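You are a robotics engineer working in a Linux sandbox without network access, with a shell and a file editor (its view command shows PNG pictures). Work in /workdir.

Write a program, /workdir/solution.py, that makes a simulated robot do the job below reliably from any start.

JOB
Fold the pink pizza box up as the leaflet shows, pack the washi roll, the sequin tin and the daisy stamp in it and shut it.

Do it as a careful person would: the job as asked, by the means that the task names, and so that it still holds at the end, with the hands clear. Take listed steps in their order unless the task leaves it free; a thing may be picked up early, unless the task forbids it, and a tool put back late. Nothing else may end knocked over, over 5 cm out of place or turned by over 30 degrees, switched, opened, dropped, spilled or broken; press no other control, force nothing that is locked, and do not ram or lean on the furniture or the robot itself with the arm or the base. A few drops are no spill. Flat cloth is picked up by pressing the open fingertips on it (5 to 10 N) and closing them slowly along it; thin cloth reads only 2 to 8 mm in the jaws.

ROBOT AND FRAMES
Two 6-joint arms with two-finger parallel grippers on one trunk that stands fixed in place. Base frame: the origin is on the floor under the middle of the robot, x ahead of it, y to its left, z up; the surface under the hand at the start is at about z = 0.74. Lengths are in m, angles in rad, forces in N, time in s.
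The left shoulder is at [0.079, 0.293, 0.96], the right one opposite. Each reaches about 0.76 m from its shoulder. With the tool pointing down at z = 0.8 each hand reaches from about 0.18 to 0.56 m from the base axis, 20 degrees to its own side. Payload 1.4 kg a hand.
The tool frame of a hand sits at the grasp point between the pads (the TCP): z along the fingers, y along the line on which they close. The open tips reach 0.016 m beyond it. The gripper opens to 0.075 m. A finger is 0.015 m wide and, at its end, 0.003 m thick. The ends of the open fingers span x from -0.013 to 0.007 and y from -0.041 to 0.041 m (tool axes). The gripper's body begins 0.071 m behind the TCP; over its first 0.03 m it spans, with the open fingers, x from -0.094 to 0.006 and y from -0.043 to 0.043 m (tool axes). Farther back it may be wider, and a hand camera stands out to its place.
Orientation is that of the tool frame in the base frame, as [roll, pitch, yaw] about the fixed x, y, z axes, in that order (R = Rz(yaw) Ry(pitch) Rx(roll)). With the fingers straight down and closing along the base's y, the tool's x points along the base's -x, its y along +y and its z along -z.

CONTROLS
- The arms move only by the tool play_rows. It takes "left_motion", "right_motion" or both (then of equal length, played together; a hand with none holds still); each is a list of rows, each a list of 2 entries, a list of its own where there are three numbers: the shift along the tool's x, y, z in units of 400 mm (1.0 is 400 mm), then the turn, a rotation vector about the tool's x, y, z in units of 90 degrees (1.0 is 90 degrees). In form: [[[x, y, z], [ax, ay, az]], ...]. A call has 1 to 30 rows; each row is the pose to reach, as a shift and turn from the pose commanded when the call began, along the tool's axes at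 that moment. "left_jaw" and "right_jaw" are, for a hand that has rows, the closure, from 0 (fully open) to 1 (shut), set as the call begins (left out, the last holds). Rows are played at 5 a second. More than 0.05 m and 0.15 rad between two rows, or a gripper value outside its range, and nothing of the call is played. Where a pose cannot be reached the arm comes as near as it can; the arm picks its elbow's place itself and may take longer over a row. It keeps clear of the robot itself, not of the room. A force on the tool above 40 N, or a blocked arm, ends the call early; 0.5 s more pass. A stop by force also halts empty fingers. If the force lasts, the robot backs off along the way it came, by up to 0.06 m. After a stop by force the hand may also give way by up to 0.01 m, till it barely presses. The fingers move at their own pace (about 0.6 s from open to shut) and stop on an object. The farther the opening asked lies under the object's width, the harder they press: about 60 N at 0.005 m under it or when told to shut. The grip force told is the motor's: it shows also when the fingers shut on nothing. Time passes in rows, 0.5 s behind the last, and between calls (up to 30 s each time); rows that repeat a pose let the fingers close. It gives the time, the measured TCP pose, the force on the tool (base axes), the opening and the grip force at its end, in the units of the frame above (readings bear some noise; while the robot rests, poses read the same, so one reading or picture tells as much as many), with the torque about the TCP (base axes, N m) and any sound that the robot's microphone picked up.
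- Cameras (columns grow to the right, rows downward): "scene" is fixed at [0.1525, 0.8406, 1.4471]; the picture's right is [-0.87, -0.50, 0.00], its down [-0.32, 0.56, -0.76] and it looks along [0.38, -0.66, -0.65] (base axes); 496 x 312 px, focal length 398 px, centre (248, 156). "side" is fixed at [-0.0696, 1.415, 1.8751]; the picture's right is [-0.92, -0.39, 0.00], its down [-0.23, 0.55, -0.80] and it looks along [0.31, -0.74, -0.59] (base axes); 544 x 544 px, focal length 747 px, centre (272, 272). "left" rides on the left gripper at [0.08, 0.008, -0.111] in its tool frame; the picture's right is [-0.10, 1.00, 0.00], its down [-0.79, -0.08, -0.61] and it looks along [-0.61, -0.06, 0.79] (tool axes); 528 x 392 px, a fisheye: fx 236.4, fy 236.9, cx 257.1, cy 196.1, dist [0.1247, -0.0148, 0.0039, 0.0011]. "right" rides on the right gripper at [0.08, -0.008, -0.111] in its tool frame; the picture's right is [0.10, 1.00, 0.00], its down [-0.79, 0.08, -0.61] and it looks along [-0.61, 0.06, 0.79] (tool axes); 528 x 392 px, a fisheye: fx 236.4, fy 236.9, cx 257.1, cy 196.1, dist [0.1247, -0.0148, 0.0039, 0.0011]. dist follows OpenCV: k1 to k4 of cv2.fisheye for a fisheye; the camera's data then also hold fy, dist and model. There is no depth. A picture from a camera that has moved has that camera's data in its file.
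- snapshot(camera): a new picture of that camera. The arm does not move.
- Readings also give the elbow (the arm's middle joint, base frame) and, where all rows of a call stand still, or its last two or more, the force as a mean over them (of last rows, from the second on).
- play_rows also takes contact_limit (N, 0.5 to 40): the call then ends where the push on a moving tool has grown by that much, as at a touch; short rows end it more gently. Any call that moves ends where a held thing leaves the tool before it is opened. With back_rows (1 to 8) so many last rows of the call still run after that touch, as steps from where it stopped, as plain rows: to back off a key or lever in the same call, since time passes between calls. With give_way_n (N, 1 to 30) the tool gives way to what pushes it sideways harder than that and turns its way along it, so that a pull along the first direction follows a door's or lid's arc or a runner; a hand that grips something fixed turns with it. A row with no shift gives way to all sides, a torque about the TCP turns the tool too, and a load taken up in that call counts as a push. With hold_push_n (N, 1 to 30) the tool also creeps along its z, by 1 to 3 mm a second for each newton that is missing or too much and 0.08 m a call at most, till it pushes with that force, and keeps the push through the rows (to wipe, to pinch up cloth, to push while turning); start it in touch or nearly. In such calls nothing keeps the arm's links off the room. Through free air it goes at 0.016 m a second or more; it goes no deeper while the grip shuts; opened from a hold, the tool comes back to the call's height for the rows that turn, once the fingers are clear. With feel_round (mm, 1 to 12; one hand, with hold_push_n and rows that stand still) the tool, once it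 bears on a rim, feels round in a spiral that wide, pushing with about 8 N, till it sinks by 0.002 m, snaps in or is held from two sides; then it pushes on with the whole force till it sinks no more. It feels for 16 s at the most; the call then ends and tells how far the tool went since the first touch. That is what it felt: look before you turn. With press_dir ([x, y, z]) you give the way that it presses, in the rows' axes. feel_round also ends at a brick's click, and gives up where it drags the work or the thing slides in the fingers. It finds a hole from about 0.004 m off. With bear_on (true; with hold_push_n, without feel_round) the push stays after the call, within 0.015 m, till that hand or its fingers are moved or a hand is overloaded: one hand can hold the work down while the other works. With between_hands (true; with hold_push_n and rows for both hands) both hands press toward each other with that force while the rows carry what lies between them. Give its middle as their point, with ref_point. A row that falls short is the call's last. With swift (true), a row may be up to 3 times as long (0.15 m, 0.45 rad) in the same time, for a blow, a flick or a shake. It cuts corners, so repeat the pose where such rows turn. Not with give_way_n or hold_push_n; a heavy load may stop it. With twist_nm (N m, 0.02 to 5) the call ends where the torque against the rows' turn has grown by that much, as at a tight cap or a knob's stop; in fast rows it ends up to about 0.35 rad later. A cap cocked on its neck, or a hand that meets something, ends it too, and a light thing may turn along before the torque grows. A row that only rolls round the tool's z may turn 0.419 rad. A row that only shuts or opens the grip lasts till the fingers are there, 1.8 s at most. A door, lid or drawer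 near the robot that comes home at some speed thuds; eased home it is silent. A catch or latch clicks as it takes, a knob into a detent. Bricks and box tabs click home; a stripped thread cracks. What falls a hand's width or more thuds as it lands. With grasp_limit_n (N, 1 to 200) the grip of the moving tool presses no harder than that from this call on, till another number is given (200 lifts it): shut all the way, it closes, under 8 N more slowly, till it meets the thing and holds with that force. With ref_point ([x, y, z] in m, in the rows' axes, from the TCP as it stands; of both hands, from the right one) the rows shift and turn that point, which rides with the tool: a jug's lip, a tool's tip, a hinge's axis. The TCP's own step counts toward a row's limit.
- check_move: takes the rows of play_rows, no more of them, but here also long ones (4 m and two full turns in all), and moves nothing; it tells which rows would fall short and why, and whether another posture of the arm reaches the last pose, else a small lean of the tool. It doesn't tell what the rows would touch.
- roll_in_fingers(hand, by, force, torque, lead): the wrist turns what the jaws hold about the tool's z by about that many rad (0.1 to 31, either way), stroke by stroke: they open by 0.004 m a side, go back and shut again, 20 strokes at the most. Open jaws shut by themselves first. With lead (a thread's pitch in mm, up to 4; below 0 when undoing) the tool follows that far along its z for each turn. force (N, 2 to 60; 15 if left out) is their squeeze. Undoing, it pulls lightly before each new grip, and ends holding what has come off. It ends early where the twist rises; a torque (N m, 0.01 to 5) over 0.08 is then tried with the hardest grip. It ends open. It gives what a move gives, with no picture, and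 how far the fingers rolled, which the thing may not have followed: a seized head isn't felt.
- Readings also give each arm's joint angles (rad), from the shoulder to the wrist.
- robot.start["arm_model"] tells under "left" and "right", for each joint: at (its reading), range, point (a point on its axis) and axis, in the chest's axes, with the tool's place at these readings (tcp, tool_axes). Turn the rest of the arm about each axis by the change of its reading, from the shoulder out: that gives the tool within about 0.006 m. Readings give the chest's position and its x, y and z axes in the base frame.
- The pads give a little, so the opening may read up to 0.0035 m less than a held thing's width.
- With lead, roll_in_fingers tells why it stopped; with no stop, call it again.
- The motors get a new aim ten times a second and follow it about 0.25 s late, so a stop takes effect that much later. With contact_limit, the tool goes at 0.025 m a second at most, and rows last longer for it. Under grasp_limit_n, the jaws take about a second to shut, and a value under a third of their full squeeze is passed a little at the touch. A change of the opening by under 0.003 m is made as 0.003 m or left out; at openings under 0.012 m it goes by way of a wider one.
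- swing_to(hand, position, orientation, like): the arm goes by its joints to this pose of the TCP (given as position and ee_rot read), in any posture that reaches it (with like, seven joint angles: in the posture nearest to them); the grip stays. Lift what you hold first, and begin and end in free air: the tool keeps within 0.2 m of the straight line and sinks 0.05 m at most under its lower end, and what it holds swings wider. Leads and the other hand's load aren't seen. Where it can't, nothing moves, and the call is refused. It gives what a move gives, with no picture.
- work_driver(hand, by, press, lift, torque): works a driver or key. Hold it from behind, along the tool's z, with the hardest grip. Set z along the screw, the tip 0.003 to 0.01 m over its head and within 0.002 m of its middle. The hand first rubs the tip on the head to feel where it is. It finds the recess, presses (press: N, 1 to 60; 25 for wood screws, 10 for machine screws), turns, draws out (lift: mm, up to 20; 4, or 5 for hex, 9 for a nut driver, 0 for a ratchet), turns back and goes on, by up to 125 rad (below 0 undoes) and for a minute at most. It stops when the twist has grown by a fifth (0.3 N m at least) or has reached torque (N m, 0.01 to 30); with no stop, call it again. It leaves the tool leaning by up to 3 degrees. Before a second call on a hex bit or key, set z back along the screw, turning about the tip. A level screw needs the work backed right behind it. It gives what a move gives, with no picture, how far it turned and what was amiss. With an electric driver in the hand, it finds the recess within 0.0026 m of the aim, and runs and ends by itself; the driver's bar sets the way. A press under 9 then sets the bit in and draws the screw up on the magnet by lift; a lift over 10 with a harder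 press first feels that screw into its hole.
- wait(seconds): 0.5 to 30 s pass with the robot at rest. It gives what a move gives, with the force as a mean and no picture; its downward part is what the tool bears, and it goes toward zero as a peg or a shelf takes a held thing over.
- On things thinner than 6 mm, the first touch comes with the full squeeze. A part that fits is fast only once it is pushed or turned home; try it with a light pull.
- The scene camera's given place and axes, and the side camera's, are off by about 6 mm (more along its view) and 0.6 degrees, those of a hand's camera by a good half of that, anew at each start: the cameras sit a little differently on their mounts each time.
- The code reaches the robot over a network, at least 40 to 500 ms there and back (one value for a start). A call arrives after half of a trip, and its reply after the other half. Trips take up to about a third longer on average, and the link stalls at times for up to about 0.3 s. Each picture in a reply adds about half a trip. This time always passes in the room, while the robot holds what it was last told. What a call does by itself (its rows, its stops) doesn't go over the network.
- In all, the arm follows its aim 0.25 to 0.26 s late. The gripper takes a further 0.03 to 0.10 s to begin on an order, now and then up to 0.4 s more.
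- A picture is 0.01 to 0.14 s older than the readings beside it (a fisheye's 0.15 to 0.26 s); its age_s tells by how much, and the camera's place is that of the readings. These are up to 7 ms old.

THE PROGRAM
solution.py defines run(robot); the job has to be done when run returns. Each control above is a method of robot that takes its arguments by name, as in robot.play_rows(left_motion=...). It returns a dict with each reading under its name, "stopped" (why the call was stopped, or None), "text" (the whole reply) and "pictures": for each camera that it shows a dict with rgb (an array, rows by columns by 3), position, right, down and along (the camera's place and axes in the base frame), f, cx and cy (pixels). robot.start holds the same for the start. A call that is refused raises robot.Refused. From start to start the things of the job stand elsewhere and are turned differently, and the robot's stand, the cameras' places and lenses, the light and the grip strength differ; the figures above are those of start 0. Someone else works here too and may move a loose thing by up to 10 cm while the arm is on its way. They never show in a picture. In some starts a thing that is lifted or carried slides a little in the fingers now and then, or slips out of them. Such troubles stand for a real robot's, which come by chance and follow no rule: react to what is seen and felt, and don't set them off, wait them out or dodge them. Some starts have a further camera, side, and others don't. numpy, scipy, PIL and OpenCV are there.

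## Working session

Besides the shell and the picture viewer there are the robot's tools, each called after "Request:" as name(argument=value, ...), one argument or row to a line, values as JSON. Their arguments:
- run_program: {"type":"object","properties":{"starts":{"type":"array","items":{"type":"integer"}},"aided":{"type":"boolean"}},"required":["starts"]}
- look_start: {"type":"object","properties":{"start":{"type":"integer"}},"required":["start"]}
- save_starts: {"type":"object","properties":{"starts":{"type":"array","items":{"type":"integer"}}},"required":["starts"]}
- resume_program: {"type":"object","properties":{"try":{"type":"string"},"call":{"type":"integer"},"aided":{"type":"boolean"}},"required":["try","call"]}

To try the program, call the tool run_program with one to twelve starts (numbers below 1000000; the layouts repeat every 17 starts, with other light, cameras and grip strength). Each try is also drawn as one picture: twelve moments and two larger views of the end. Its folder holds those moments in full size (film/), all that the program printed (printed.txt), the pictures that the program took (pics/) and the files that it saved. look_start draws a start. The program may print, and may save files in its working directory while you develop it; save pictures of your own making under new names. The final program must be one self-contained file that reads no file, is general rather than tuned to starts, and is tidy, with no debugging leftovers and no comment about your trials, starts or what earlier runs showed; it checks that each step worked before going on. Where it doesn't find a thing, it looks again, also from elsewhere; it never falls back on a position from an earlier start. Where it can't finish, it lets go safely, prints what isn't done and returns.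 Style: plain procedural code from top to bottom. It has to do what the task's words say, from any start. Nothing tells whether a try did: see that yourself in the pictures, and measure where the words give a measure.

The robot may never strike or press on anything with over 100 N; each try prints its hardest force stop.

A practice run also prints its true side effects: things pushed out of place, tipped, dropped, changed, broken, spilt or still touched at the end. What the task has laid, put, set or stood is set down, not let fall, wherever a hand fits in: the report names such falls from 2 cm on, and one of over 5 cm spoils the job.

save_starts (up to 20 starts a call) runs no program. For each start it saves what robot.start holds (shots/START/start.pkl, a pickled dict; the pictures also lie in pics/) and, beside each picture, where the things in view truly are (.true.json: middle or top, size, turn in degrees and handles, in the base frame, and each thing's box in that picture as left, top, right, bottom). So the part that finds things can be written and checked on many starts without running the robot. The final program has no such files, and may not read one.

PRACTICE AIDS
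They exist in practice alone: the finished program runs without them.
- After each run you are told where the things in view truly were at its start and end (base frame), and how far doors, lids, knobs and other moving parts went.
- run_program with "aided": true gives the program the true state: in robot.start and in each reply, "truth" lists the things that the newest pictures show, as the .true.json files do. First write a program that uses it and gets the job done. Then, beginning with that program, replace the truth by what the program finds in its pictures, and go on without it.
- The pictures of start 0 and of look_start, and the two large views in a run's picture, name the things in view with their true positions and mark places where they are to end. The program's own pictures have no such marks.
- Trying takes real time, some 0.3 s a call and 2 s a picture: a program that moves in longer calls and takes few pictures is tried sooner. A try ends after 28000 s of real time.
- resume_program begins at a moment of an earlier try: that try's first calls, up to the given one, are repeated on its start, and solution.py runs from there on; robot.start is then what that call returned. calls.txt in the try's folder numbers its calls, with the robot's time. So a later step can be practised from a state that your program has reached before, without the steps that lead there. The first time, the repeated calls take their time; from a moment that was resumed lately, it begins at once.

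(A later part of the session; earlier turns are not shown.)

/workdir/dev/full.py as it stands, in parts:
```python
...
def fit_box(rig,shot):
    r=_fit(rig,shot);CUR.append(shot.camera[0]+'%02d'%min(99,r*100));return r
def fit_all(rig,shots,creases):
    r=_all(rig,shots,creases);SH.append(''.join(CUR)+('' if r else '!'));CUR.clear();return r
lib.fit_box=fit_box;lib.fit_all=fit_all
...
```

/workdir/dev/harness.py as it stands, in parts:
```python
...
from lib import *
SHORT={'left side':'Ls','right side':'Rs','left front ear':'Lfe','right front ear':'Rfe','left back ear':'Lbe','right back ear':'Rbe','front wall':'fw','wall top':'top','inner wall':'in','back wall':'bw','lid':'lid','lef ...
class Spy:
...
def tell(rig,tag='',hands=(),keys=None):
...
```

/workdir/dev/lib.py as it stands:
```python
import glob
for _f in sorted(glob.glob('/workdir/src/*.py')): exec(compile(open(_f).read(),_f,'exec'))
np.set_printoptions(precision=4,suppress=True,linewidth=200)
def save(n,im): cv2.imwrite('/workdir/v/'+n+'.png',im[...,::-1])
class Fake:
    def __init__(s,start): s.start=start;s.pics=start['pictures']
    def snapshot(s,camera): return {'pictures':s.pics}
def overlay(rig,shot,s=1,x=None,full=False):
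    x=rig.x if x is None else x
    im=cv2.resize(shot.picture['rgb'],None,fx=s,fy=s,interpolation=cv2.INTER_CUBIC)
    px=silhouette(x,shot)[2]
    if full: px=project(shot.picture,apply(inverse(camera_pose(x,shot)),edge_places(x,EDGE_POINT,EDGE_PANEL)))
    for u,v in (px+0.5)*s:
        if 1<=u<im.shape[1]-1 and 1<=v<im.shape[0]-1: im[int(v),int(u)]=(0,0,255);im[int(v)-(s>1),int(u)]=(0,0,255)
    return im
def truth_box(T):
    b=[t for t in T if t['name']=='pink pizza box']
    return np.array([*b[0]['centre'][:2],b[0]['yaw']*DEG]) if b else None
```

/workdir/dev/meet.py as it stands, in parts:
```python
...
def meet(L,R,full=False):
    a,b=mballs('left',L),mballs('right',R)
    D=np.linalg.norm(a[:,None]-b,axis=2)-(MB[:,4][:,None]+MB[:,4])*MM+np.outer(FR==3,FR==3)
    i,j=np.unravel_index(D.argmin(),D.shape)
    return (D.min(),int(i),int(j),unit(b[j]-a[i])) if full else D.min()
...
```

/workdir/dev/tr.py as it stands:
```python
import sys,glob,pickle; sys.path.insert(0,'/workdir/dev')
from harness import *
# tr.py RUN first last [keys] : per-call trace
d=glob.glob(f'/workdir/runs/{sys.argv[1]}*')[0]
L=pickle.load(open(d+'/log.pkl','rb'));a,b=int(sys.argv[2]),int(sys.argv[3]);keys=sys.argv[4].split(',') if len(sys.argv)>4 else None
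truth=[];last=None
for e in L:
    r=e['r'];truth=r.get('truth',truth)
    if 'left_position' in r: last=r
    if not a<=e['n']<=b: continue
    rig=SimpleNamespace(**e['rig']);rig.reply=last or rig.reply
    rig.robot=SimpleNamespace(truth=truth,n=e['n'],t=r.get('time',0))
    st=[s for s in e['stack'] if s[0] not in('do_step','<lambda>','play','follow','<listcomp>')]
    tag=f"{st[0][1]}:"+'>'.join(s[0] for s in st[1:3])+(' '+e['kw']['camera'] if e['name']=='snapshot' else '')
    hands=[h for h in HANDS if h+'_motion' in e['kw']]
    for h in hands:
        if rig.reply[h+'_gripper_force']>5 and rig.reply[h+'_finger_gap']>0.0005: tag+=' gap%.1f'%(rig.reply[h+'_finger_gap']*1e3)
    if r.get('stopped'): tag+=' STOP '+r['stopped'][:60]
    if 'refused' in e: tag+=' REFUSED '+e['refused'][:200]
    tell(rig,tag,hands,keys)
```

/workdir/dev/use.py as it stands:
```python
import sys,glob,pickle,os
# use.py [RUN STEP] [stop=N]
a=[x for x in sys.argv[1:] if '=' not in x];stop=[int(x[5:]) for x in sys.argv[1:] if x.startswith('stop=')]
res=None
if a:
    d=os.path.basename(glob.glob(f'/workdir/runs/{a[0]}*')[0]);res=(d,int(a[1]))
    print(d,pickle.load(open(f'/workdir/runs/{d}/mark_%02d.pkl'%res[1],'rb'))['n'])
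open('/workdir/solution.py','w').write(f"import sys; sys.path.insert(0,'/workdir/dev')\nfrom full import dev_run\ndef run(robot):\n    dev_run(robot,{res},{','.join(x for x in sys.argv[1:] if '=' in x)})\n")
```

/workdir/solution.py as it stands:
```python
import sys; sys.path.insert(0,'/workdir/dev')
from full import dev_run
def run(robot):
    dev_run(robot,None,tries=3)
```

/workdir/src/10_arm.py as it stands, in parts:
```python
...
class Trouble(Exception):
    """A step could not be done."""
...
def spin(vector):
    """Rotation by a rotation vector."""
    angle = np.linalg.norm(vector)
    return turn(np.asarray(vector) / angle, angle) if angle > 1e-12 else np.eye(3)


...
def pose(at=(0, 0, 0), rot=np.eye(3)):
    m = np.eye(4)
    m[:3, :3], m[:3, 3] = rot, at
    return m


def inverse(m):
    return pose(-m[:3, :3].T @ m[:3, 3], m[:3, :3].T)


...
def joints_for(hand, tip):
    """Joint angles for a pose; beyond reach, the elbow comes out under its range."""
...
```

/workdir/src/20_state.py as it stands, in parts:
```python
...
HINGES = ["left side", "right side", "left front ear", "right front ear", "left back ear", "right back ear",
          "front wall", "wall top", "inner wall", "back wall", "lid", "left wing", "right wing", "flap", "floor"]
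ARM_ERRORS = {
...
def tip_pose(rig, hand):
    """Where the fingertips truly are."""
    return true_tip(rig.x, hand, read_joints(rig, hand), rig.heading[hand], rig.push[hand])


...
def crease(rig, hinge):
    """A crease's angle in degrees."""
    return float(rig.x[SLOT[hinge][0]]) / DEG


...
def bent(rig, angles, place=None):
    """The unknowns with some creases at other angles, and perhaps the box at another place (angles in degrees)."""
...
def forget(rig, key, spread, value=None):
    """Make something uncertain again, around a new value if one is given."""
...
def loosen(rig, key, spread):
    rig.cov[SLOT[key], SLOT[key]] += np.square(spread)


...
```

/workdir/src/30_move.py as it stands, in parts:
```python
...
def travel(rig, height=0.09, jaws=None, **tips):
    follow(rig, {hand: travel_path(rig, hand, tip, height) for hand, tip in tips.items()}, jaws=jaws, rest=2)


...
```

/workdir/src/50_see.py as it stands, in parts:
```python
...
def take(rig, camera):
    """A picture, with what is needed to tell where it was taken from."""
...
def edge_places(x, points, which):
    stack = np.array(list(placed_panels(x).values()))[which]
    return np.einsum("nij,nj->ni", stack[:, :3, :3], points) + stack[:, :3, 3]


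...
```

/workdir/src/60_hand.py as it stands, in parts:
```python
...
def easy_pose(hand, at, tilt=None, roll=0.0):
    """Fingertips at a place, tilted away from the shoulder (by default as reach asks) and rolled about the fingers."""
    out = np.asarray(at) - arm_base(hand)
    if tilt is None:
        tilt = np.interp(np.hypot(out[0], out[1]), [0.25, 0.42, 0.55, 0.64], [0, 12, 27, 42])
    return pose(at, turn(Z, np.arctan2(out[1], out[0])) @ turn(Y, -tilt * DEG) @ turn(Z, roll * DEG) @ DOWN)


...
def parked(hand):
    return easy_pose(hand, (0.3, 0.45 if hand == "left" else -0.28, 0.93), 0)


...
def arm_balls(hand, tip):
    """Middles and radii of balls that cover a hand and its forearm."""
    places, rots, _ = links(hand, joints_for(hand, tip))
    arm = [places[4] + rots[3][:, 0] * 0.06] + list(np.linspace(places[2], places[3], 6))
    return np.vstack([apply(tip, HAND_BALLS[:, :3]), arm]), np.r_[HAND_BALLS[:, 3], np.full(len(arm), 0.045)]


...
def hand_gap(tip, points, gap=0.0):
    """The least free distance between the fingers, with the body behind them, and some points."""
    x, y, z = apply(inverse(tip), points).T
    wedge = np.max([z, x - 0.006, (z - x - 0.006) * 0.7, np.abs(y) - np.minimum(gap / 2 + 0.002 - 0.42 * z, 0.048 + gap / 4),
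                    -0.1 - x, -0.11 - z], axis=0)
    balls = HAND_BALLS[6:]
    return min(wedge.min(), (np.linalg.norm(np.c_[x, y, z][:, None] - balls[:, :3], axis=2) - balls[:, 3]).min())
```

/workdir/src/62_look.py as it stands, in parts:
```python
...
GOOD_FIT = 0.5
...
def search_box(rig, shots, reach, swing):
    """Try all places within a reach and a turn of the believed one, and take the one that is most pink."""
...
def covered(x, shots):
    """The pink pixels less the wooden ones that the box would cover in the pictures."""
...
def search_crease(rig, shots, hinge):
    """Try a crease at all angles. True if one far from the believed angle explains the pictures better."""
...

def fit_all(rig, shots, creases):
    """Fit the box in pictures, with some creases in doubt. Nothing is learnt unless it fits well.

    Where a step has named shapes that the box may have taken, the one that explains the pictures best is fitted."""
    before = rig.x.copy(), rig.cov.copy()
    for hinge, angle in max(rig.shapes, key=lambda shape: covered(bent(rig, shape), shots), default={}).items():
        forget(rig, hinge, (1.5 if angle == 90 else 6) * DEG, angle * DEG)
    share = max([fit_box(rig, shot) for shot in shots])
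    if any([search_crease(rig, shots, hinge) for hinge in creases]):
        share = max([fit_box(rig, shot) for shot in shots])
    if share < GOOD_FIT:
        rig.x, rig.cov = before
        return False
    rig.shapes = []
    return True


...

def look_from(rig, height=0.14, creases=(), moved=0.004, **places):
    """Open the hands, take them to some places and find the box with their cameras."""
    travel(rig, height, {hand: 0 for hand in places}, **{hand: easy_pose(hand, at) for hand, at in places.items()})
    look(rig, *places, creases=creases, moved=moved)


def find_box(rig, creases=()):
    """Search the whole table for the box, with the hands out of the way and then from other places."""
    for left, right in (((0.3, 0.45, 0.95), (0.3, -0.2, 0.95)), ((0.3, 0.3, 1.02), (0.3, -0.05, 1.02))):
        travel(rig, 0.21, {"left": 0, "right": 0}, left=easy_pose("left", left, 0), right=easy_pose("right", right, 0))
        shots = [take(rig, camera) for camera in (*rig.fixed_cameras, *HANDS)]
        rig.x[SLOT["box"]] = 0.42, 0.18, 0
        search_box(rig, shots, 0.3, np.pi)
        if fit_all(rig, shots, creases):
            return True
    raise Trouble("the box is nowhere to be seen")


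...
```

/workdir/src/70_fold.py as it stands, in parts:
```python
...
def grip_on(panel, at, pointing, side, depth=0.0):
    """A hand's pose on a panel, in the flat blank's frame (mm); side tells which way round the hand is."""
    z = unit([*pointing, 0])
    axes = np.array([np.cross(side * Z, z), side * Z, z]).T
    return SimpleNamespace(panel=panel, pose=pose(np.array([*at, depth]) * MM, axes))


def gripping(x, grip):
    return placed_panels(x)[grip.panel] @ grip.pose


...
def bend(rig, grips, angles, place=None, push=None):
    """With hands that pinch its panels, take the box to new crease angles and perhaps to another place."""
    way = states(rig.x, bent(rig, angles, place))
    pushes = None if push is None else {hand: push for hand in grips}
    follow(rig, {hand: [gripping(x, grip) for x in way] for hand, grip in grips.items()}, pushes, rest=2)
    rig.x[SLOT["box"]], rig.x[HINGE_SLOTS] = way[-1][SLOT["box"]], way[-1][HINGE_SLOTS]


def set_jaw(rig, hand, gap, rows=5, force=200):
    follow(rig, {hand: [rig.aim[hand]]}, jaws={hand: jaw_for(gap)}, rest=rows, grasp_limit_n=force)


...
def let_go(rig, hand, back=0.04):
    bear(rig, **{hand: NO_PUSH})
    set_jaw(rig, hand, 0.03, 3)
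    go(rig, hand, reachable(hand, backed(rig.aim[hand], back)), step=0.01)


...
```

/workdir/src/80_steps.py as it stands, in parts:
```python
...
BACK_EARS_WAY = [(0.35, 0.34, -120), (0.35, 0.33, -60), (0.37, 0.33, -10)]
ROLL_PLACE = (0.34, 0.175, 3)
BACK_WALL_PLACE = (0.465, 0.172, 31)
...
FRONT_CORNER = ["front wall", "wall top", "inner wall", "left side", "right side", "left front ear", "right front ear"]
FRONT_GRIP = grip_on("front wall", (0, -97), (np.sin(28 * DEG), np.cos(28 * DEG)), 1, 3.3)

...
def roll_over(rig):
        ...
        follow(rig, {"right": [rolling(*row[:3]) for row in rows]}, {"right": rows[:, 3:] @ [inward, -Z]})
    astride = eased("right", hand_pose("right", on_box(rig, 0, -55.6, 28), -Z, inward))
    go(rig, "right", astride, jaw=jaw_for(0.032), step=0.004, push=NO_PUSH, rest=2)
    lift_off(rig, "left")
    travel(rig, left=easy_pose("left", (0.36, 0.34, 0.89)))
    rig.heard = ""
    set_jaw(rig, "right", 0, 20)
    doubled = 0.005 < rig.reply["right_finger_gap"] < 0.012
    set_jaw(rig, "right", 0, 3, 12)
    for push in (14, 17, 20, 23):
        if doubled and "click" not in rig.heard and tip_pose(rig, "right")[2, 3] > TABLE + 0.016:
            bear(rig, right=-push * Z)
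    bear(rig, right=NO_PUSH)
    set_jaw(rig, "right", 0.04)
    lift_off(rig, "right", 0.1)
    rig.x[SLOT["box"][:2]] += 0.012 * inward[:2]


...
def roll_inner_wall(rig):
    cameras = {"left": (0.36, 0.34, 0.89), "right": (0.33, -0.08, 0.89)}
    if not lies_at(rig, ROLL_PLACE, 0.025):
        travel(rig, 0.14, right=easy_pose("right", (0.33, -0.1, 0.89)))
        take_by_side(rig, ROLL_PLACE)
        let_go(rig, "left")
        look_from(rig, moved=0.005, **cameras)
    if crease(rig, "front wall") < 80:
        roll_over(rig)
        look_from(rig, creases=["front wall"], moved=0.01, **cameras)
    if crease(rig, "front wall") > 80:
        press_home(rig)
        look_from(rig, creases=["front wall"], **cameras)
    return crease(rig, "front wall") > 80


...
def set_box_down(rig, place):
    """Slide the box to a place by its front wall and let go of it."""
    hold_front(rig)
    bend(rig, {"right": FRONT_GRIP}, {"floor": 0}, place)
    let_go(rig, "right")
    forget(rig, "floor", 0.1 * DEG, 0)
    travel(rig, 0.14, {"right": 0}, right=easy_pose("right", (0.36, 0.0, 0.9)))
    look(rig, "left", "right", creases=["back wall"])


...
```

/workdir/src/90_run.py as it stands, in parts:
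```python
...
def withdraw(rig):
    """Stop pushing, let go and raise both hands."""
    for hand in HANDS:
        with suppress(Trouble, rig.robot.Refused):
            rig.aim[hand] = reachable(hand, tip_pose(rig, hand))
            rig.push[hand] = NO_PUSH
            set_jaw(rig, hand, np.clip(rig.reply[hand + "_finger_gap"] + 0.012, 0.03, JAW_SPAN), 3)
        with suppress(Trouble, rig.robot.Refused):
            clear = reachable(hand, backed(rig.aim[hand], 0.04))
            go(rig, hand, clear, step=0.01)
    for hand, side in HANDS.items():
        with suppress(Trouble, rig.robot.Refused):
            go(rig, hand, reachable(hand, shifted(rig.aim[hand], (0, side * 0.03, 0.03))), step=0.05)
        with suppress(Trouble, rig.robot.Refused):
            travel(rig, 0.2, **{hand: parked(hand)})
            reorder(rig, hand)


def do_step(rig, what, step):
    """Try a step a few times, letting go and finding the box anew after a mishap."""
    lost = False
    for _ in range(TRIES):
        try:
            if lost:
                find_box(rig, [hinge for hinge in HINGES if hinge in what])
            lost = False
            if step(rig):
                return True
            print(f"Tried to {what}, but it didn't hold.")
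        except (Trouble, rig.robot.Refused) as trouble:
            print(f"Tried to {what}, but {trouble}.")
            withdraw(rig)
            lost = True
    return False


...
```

```bash
cd /workdir && cat > dev/body.py <<'E'
import sys,glob,pickle; sys.path.insert(0,'/workdir/dev')
from harness import *
best={}
for d in sum((sorted(glob.glob(f'/workdir/runs/{a}*/log.pkl')) for a in sys.argv[1:]),[]):
    for e in pickle.load(open(d,'rb')):
        if e['name']!='play_rows' or 'stack' not in e: continue
        o=e['rig']['ordered'];kw=e['kw']
        st=[s for s in e['stack'] if s[0] not in('do_step','play','follow','<listcomp>','<lambda>')]
        for h in HANDS:
            if h+'_motion' not in kw: continue
            key=(h,)+tuple(s[0] for s in st[:3]);n=len(kw[h+'_motion'])
            for k in sorted({*range(0,n,3),n-1}):
                t=o[h]@pose(np.array(kw[h+'_motion'][k][0])*0.4,spin(np.array(kw[h+'_motion'][k][1])*np.pi/2))@inverse(TIP_TO_TCP)
                c,r=arm_balls(h,t);c=c[:12];r=r[:12]
                g=np.hypot(np.maximum(c[:,0],0),np.maximum(np.abs(c[:,1])-0.2,0))-r;i=g.argmin()
                b=best.setdefault(key,{})
                if g[i]<b.get(d,(1,))[0]: b[d]=(g[i],e['n'],i,c[i],any('body' in str(v) and 'reach' in k2 for k2,v in e['r'].items()))
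for key,b in best.items():
    d=min(b,key=lambda d:b[d][0]);g,c,i,p,_=b[d]
    if g<0.185: print(key,' '.join('%.0f%s'%(v[0]*1e3,'!'*v[4]) for v in b.values()),'|',d.split('/')[-2],c,'ball',i,np.round(p*1e3))
E
python3 dev/body.py 080 087
```

```text
('left', 'find_box', 'travel') 174 190 157 199 160 157 174 190 209 144 156 157 | 087_start7 1 ball 10 [ 166.  103. 1143.]
('right', 'find_box', 'travel') 156 201 199 155 199 201 156 201 173 151 199 204 | 087_start7 1 ball 10 [ 173.  -88. 1136.]
('right', 'learn_arms', 'travel') 193 197 196 165 197 200 197 197 199 199 187 206 | 080_start4 11 ball 10 [187. 100. 930.]
('left', 'learn_arms', 'travel') 222 231 216 131 280 173 222 231 232 145 151 173 | 080_start4 21 ball 10 [144. 252. 885.]
('right', 'fold_right_side', 'raise_side', 'get_under') 173 189 183 192 183 189 174 185 183 194 187 193 | 080_start1 142 ball 10 [195.  76. 860.]
('right', 'fold_right_side', 'raise_side', 'go') 182 198 192 201 192 199 183 194 193 205 197 203 | 080_start1 143 ball 10 [204.  64. 855.]
('left', 'fold_right_side', 'pinch', 'travel') 176 179 174 168 168 178 179 174 167 165 171 177 | 087_start7 89 ball 10 [187.  35. 857.]
('right', 'withdraw', 'set_jaw') 192 207 222 186 163 213 185 | 087_start1 282 ball 10 [185. 115. 839.]
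('right', 'withdraw', 'go') 193 203 208 173 161 209 172 | 087_start1 283 ball 10 [183. 135. 919.]
('right', 'withdraw', 'travel') 195 204 201 179 167 211 180 | 087_start1 288 ball 10 [ 189.   94. 1026.]
('left', 'fold_right_side', 'pinch', 'go') 182 186 181 177 175 185 185 181 174 172 178 184 | 087_start7 90 ball 10 [194.  44. 855.]
('left', 'fold_right_side', 'pinch', 'shut_on_card') 193 197 193 192 187 196 196 193 186 185 190 196 | 087_start7 91 ball 10 [207.  63. 830.]
('left', 'fold_right_side', 'set_side', 'bend') 184 188 184 182 180 185 188 186 178 180 185 186 | 087_start6 103 ball 10 [199. 217. 833.]
('left', 'fold_right_side', 'set_side', 'let_go') 181 185 180 179 175 183 184 181 174 175 180 183 | 087_start6 108 ball 10 [196. 110. 909.]
('left', 'fold_right_side', 'set_side', 'look_down') 181 184 180 178 175 182 184 180 174 174 180 183 | 087_start6 109 ball 10 [196. 110. 924.]
('right', 'raise_front_wall', 'get_under') 172 176 169 185 177 186 166 176 172 184 175 183 | 087_start1 236 ball 10 [188. 178. 863.]
('right', 'raise_front_wall', 'go') 182 187 179 195 187 195 176 186 183 194 185 193 | 087_start1 238 ball 10 [198. 164. 864.]
('right', 'roll_inner_wall', 'look_from', 'travel') 187 191 184 196 188 227 204 190 185 196 187 227 | 080_start3 255 ball 10 [206. 124. 976.]
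('right', 'roll_inner_wall', 'go') 184 187 181 193 185 185 | 080_start3 244 ball 10 [203. 108. 851.]
('right', 'roll_inner_wall') 179 182 176 188 180 181 | 080_start3 241 ball 10 [198.  87. 865.]
('right', 'roll_inner_wall', 'set_jaw') 186 189 183 195 187 187 | 080_start3 252 ball 10 [205. 125. 861.]
('right', 'roll_inner_wall', 'bear') 163 169 162 176 167 162 | 080_start9 361 ball 10 [184.  86. 797.]
('right', 'roll_inner_wall', 'lift_off', 'bear') 186 189 183 195 187 | 080_start3 253 ball 10 [205. 125. 861.]
('right', 'roll_inner_wall', 'lift_off', 'go') 187 191 184 197 188 | 080_start3 254 ball 10 [206. 126. 956.]
('right', 'raise_back_wall', 'hold_front', 'pinch') 155 156 154 168 155 145 160 155 165 157 | 087_start1 306 ball 10 [167. 132. 880.]
('left', 'fold_left_wing', 'fold_on_lid', 'pinch') 180 167 166 155 164 166 161 153 162 151 | 087_start8 288 ball 7 [ 187.  161. 1118.]
('left', 'fold_left_wing', 'fold_on_lid', 'bend') 209 197 196 185 193 197 192 183 191 182 | 087_start8 291 ball 7 [ 218.  155. 1089.]
('left', 'fold_right_wing', 'fold_on_lid', 'bend') 226 179 180 168 176 185 180 172 172 | 080_start4 374 ball 7 [ 204.  186. 1007.]
('right', 'pack', 'set_box_down', 'let_go') 166 175 171 180 176 165 176 173 174 | 087_start1 381 ball 10 [187.  64. 898.]
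('right', 'pack', 'set_box_down', 'travel') 169 179 174 184 179 168 179 176 177 | 087_start1 382 ball 10 [190.  67. 979.]
('right', 'pack', 'pick_up', 'travel') 201 212 212 174 210 204 214 213 206 | 080_start4 411 ball 10 [ 196. -154.  874.]
('right', 'pack', 'pick_up', 'go') 202 371 433 173 333 203 370 243 204 | 080_start4 413 ball 10 [ 195. -154.  859.]
('right', 'pack', 'pick_up', 'touch_down') 201 369 431 171 332 202 369 242 203 | 080_start4 415 ball 10 [ 193. -155.  824.]
('right', 'pack', 'pick_up', 'set_jaw') 201 369 431 171 332 202 369 242 203 | 080_start4 416 ball 10 [ 193. -155.  824.]
('right', 'pack', 'travel') 208 252 207 179 217 204 211 206 211 | 080_start4 417 ball 10 [ 201. -148.  904.]
('right', 'shut_lid', 'set_box_down', 'hold_front') 172 172 185 181 168 174 174 176 | 087_start1 445 ball 10 [190.  68. 880.]
('right', 'roll_inner_wall', 'roll_over', 'travel') 192 201 199 209 202 181 | 087_start9 289 ball 10 [203.  44. 882.]
('right', 'roll_inner_wall', 'roll_over', 'go') 174 187 183 194 184 183 | 087_start1 272 ball 10 [196. 114. 856.]
('right', 'roll_inner_wall', 'roll_over') 169 182 178 189 179 173 | 087_start1 269 ball 10 [191.  91. 872.]
('right', 'roll_inner_wall', 'roll_over', 'set_jaw') 176 189 184 195 186 188 | 087_start1 277 ball 10 [198. 132. 868.]
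('right', 'roll_inner_wall', 'roll_over', 'bear') 154! 169 163 175 164 162 | 087_start1 279 ball 10 [176.  97. 817.]
('right', 'roll_inner_wall', 'roll_over', 'lift_off') 189 184 195 186 | 087_start6 260 ball 10 [206. 124. 859.]
```

```bash
cd /workdir && cat > dev/gripcheck.py <<'E'
import sys,glob,pickle; sys.path.insert(0,'/workdir/dev')
from harness import *
from meet import meet
d=pickle.load(open('/workdir/runs/087_start6/mark_10.pkl','rb'));d.pop('n');rig=SimpleNamespace(**d)
LW=grip_on("left wing", (-102, 212), (np.sin(33 * DEG), -np.cos(33 * DEG)), 1)
RW=grip_on("right wing", (102, 212), (-np.sin(35 * DEG), -np.cos(35 * DEG)), -1)
FL=grip_on("flap", (0, 270), (np.sin(37 * DEG), -np.cos(37 * DEG)), -1)
S={'roll':((0.355,0.178,3),{},None),'bw':((0.465,0.172,31),{},None),'bw6':((0.465,0.172,31),{'floor':6},None),
'lw0':((0.479,0.19,32),{'floor':35,'back wall':41},LW),'lw.5':((0.469,0.19,32),{'floor':22,'back wall':38,'left wing':76},LW),'lw1':((0.459,0.19,32),{'floor':9,'back wall':34,'left wing':152},LW),
'rw0':((0.402,0.178,61),{'back wall':41},RW),'rw.5':((0.402,0.178,61),{'back wall':47,'right wing':76},RW),'rw1':((0.402,0.178,61),{'back wall':54,'right wing':152},RW),
'fl0':((0.45,0.21,10),{'floor':10,'back wall':38},FL),'fl1':((0.45,0.21,10),{'floor':15,'back wall':15,'flap':112},FL),'fl2':((0.43,0.18,8),{'back wall':42,'flap':66},FL),'pack':(PACK_PLACE,{},None),'lid':(LID_PLACE,{},None)}
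for t,off in ((28,0),(35,0),(37,0),(34,-8)):
    G=grip_on("front wall", (off, -97), (np.sin(t * DEG), np.cos(t * DEG)), 1, 3.3);print(t,off)
    for k,(p,a,g) in S.items():
        x=bent(rig,{'floor':0,**a},p);R=gripping(x,G);q=joints_for('right',R);c,r=arm_balls('right',R)
        room=np.minimum(q-JOINT_RANGE[:,0],JOINT_RANGE[:,1]-q);room[2]=9
        E=edge_places(x,EDGE_POINT,EDGE_PANEL);E=E[~np.isin(EDGE_PANEL,[list(PANELS).index(n) for n in('front wall','wall top','inner wall','floor')])]
        print(f'   {k:5} elbow {q[2]:.2f} room {room.min():.2f} body {(c[:12,0]-r[:12]).min()*1e3:.0f} low {((c[2:12,2]-r[2:12]).min()-TABLE)*1e3:.0f} boxgap {hand_gap(R,E,0.04)*1e3:.0f}',f'meet {meet(gripping(x,g),R)*1e3:.0f}' if g else '')
E
python3 dev/gripcheck.py
```

```text
28 0
   roll  elbow 1.27 room 0.86 body 196 low 75 boxgap 8 
   bw    elbow 0.56 room 0.73 body 355 low 75 boxgap 8 
   bw6   elbow 0.69 room 0.81 body 361 low 74 boxgap 8 
   lw0   elbow 0.59 room 0.69 body 405 low 48 boxgap 8 meet 181
   lw.5  elbow 0.63 room 0.75 body 383 low 63 boxgap 8 meet 103
   lw1   elbow 0.57 room 0.75 body 360 low 73 boxgap 8 meet 150
   rw0   elbow 0.72 room 0.82 body 367 low 75 boxgap 8 meet 241
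   rw.5  elbow 0.72 room 0.82 body 367 low 75 boxgap 8 meet 107
   rw1   elbow 0.72 room 0.82 body 367 low 75 boxgap 8 meet 75
   fl0   elbow 0.85 room 0.88 body 304 low 72 boxgap 8 meet 204
   fl1   elbow 1.02 room 0.97 body 305 low 69 boxgap 8 meet 75
   fl2   elbow 0.91 room 0.77 body 277 low 75 boxgap 8 meet 82
   pack  elbow 1.51 room 1.06 body 199 low 75 boxgap 8 
   lid   elbow 1.06 room 0.85 body 267 low 75 boxgap 8 
35 0
   roll  elbow 1.40 room 1.01 body 187 low 71 boxgap 6 
   bw    elbow 1.00 room 0.94 body 348 low 71 boxgap 6 
   bw6   elbow 1.06 room 0.97 body 353 low 71 boxgap 6 
   lw0   elbow 1.01 room 0.87 body 392 low 46 boxgap 6 meet 177
   lw.5  elbow 1.03 room 0.93 body 372 low 61 boxgap 6 meet 107
   lw1   elbow 1.00 room 0.94 body 352 low 70 boxgap 6 meet 153
   rw0   elbow 1.08 room 0.98 body 363 low 71 boxgap 6 meet 250
   rw.5  elbow 1.08 room 0.98 body 363 low 71 boxgap 6 meet 116
   rw1   elbow 1.08 room 0.98 body 363 low 71 boxgap 6 meet 74
   fl0   elbow 1.10 room 1.00 body 295 low 70 boxgap 6 meet 203
   fl1   elbow 1.23 room 1.05 body 296 low 66 boxgap 6 meet 73
   fl2   elbow 1.14 room 1.00 body 269 low 71 boxgap 6 meet 87
   pack  elbow 1.65 room 1.09 body 190 low 71 boxgap 6 
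   lid   elbow 1.26 room 1.06 body 259 low 71 boxgap 6 
37 0
   roll  elbow 1.44 room 0.98 body 185 low 66 boxgap 5 
   bw    elbow 1.08 room 0.98 body 346 low 66 boxgap 5 
   bw6   elbow 1.14 room 1.00 body 351 low 66 boxgap 5 
   lw0   elbow 1.09 room 0.90 body 389 low 45 boxgap 5 meet 175
   lw.5  elbow 1.11 room 0.96 body 370 low 60 boxgap 5 meet 109
   lw1   elbow 1.08 room 0.97 body 349 low 66 boxgap 5 meet 154
   rw0   elbow 1.15 room 1.01 body 362 low 66 boxgap 5 meet 253
   rw.5  elbow 1.15 room 1.01 body 362 low 66 boxgap 5 meet 119
   rw1   elbow 1.15 room 1.01 body 362 low 66 boxgap 5 meet 75
   fl0   elbow 1.16 room 1.02 body 292 low 65 boxgap 5 meet 203
   fl1   elbow 1.28 room 1.07 body 294 low 64 boxgap 5 meet 74
   fl2   elbow 1.20 room 1.05 body 267 low 66 boxgap 5 meet 90
   pack  elbow 1.69 room 1.06 body 188 low 66 boxgap 5 
   lid   elbow 1.31 room 1.07 body 257 low 66 boxgap 5 
34 -8
   roll  elbow 1.41 room 0.99 body 180 low 73 boxgap -0 
   bw    elbow 1.03 room 0.97 body 342 low 73 boxgap -0 
   bw6   elbow 1.10 room 0.99 body 347 low 72 boxgap -0 
   lw0   elbow 1.05 room 0.90 body 387 low 46 boxgap -0 meet 176
   lw.5  elbow 1.07 room 0.95 body 367 low 61 boxgap -0 meet 108
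   lw1   elbow 1.03 room 0.96 body 346 low 71 boxgap -0 meet 154
   rw0   elbow 1.11 room 1.00 body 360 low 73 boxgap -0 meet 253
   rw.5  elbow 1.11 room 1.00 body 360 low 73 boxgap -0 meet 118
   rw1   elbow 1.11 room 1.00 body 360 low 73 boxgap -0 meet 74
   fl0   elbow 1.13 room 1.01 body 288 low 70 boxgap -0 meet 203
   fl1   elbow 1.25 room 1.06 body 289 low 67 boxgap -0 meet 73
   fl2   elbow 1.16 room 0.99 body 262 low 73 boxgap -0 meet 88
   pack  elbow 1.66 room 1.09 body 183 low 73 boxgap -0 
   lid   elbow 1.27 room 1.04 body 252 low 73 boxgap -0 
```

```bash
cd /workdir && python3 - <<'E'
import re
def sub(f,a,b,n=1):
    s=open(f).read();assert s.count(a)>=1,(f,a);open(f,'w').write(s.replace(a,b) if n==0 else s.replace(a,b,n))
f='src/62_look.py'
s=open(f).read()
a=s.index('def fit_all');b=s.index('def look_from')
s=s[:a]+'''def fit_all(rig, shots, creases, search=None):
    """Fit the box in pictures, with some creases in doubt, perhaps after a search (its reach and turn).

    Where a step has named shapes that the box may have taken, the best is kept. Nothing is learnt unless it fits well."""
    guesses = []
    for shape in rig.shapes or [{}]:
        guess = SimpleNamespace(x=rig.x.copy(), cov=rig.cov.copy())
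        for hinge, angle in shape.items():
            forget(guess, hinge, (1.5 if angle == 90 else 6) * DEG, angle * DEG)
        if search:
            search_box(guess, shots, *search)
        guesses.append(guess)
    guesses = sorted(guesses, key=lambda guess: covered(guess.x, shots))[-3:]
    for guess in guesses:
        guess.shares = [fit_box(guess, shot) for shot in shots]
        if any([search_crease(guess, shots, hinge) for hinge in creases]):
            guess.shares = [fit_box(guess, shot) for shot in shots]
    best = max(guesses, key=lambda guess: sum(guess.shares))
    if max(best.shares) < GOOD_FIT:
        return False
    rig.x, rig.cov, rig.shapes = best.x, best.cov, []
    return True


def look(rig, *cameras, creases=(), moved=0.004):
    """Find the box in new pictures: where it is believed to be or, failing that, round about."""
    loosen(rig, "box", np.array([1, 1, 6]) * moved)
    for hinge in creases:
        loosen(rig, hinge, 4 * DEG)
    shots = [take(rig, camera) for camera in cameras]
    if moved < 0.02 and fit_all(rig, shots, creases):
        return
    shots += [take(rig, camera) for camera in rig.fixed_cameras if camera not in cameras]
    if not fit_all(rig, shots, creases, (0.14, 0.8)):
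        raise Trouble("the box wasn't where it was looked for")


'''+s[b:]
s=s.replace('''        search_box(rig, shots, 0.3, np.pi)
        if fit_all(rig, shots, creases):
''','''        if fit_all(rig, shots, creases, (0.3, np.pi)):
''')
s=s.replace('''    """Search the whole table for the box, with the hands out of the way and then from other places."""
''','''    """Search the whole table for the box, with the hands out of the way and then from other places."""
    forget(rig, "floor", 0.1 * DEG, 0)
''')
open(f,'w').write(s)
f='src/80_steps.py'
sub(f,'ROLL_PLACE = (0.34, 0.175, 3)','ROLL_PLACE = (0.354, 0.164, 3)')
sub(f,'grip_on("front wall", (0, -97), (np.sin(28 * DEG), np.cos(28 * DEG)), 1, 3.3)','grip_on("front wall", (4, -97), (np.sin(35 * DEG), np.cos(35 * DEG)), 1, 3.3)')
sub(f,'''    set_jaw(rig, "right", 0, 3, 12)
    for push in (14, 17, 20, 23):
        if doubled and "click" not in rig.heard and tip_pose(rig, "right")[2, 3] > TABLE + 0.016:
''','''    set_jaw(rig, "right", 0, 3, 12)
    set_jaw(rig, "right", 0, 3, 12 * 15 / np.clip(rig.reply["right_gripper_force"], 9, 15))
    for push in (14, 17, 20, 22):
        if doubled and "click" not in rig.heard and tip_pose(rig, "right")[2, 3] > TABLE + 0.0205:
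''')
sub(f,'''    bend(rig, {"right": FRONT_GRIP}, {"floor": 0}, place)
    let_go(rig, "right")''','''    bend(rig, {"right": FRONT_GRIP}, {"floor": 0}, place)
    let_go(rig, "right", 0.015)''')
sub(f,'travel(rig, 0.14, right=easy_pose("right", (0.33, -0.1, 0.89)))','travel(rig, 0.14, right=parked("right"))')
f='src/90_run.py'
sub(f,'find_box(rig, [hinge for hinge in HINGES if hinge in what])','find_box(rig, [hinge for hinge in HINGES if hinge in what or (hinge == "back wall" and crease(rig, hinge) > 10)])')
f='dev/full.py'
sub(f,'''def fit_all(rig,shots,creases):
    r=_all(rig,shots,creases)''','''def fit_all(rig,shots,creases,search=None):
    r=_all(rig,shots,creases,search)''')
E
cat > dev/refit.py <<'E'
import sys,glob,pickle,time; sys.path.insert(0,'/workdir/dev')
from harness import *
import lib,full
# refit.py RUN n1,n2,.. [creases] [wide|near]
d=glob.glob(f'/workdir/runs/{sys.argv[1]}*')[0]
L={e['n']:e for e in pickle.load(open(d+'/log.pkl','rb'))};ns=[int(a) for a in sys.argv[2].split(',')]
creases=[c for c in sys.argv[3].split(',') if c] if len(sys.argv)>3 else []
rig=SimpleNamespace(**L[ns[0]]['rig'])
class R:
    n=0;t=0;truth=L[ns[-1]]['r']['truth']
    def snapshot(s,camera): return [L[n]['r'] for n in ns if L[n]['kw']['camera']==camera][0]
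rig.robot=R()
shots=[take(rig,L[n]['kw']['camera']) for n in ns]
search={'wide':(0.3,np.pi),'near':(0.14,0.8)}[sys.argv[4]] if len(sys.argv)>4 else None
if search and search[0]>0.2: rig.x[SLOT['box']]=0.42,0.18,0
t=time.time();print(lib.fit_all(rig,shots,creases,search),full.SH,'%.1fs'%(time.time()-t))
print(' '.join(f'{SHORT.get(h,h)}={crease(rig,h):.0f}' for h in HINGES));tell(rig,'truth')
E
python3 dev/refit.py 087_start9 282,283,284,285 "inner wall" wide; python3 dev/refit.py 087_start1 479,480 lid;  python3 dev/refit.py 087_start6 449,450 lid; python3 dev/tr.py 087_start6 258 266 top | cut -c1-100
```

```text
True ['s76s26l34r37s48s53l88r66s40s54l88r66s79s65l87r77'] 26.3s
Ls=90 Rs=91 Lfe=90 Rfe=90 Lbe=87 Rbe=87 fw=90 top=90 in=90 bw=-0 lid=0 left wing=0 right wing=-0 flap=0 floor=0
[0 0s] truth Ls=89 Rs=89 Lbe=87 Rbe=86 top=80 box 330,177,2 est+0-2-0
True ['l49r56l50r68l74r76l81r88l83r90'] 16.4s
Ls=90 Rs=92 Lfe=90 Rfe=90 Lbe=89 Rbe=87 fw=92 top=90 in=90 bw=91 lid=90 left wing=90 right wing=90 flap=90 floor=-0
[0 0s] truth Ls=89 Lfe=90 Rfe=90 Lbe=90 Rbe=90 fw=89 top=86 in=93 bw=90 lid=91 Lw=89 flap=89 box 418,172,9 est-1-0-1 se(-31,3,11) da(26,-9,12)
[258 777s] 194:roll_over>bear gap9.2 top=80 box 338,191,3 est-0-13-0 |r at -2,-55,24.2 err -1.8,1.0,
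[259 779s] 194:roll_over>set_jaw top=79 box 338,191,3 est-0-13-0 |r at -2,-55,24.1 err -1.8,0.8,-3.9
[260 780s] 194:roll_over>lift_off top=79 box 338,191,3 est-0-13-0 |r at -2,-55,24.0 err -1.9,0.7,-4.
[261 783s] 194:roll_over>lift_off top=79 box 338,191,3 est-0-13-0 |r at -2,-56,97.7 err -2.0,-0.1,-2
[262 787s] 195:look_from>travel top=79 box 338,191,3 est-1-1-0 |l at 30,151,153.8 err -0.0,2.7,3.8 F
[263 0s] 195:look_from>look left top=79 box 338,191,3 est-1-1-0
[264 0s] 195:look_from>look right top=79 box 338,191,3 est-1-1-0
[265 795s] 197:press_home>travel top=79 box 338,191,3 est+1+1+0 |r at -65,-469,191.1 err -1.0,-0.1,1
[266 800s] 197:press_home>travel top=79 box 338,191,3 est+1+1+0 |l at -1,-64,61.2 err -1.4,0.8,-1.8 Traceback (most recent call last):
  File "/workdir/dev/refit.py", line 8, in <module>
    rig=SimpleNamespace(**L[ns[0]]['rig'])
                          ~^^^^^^^
KeyError: 479
```

```bash
cd /workdir && sed -i 's/clear = reachable(hand, backed(rig.aim\[hand\], 0.04))/clear = reachable(hand, backed(rig.aim[hand], 0.06))/' src/90_run.py && python3 dev/use.py tries=3
```

```text
(no output)
```

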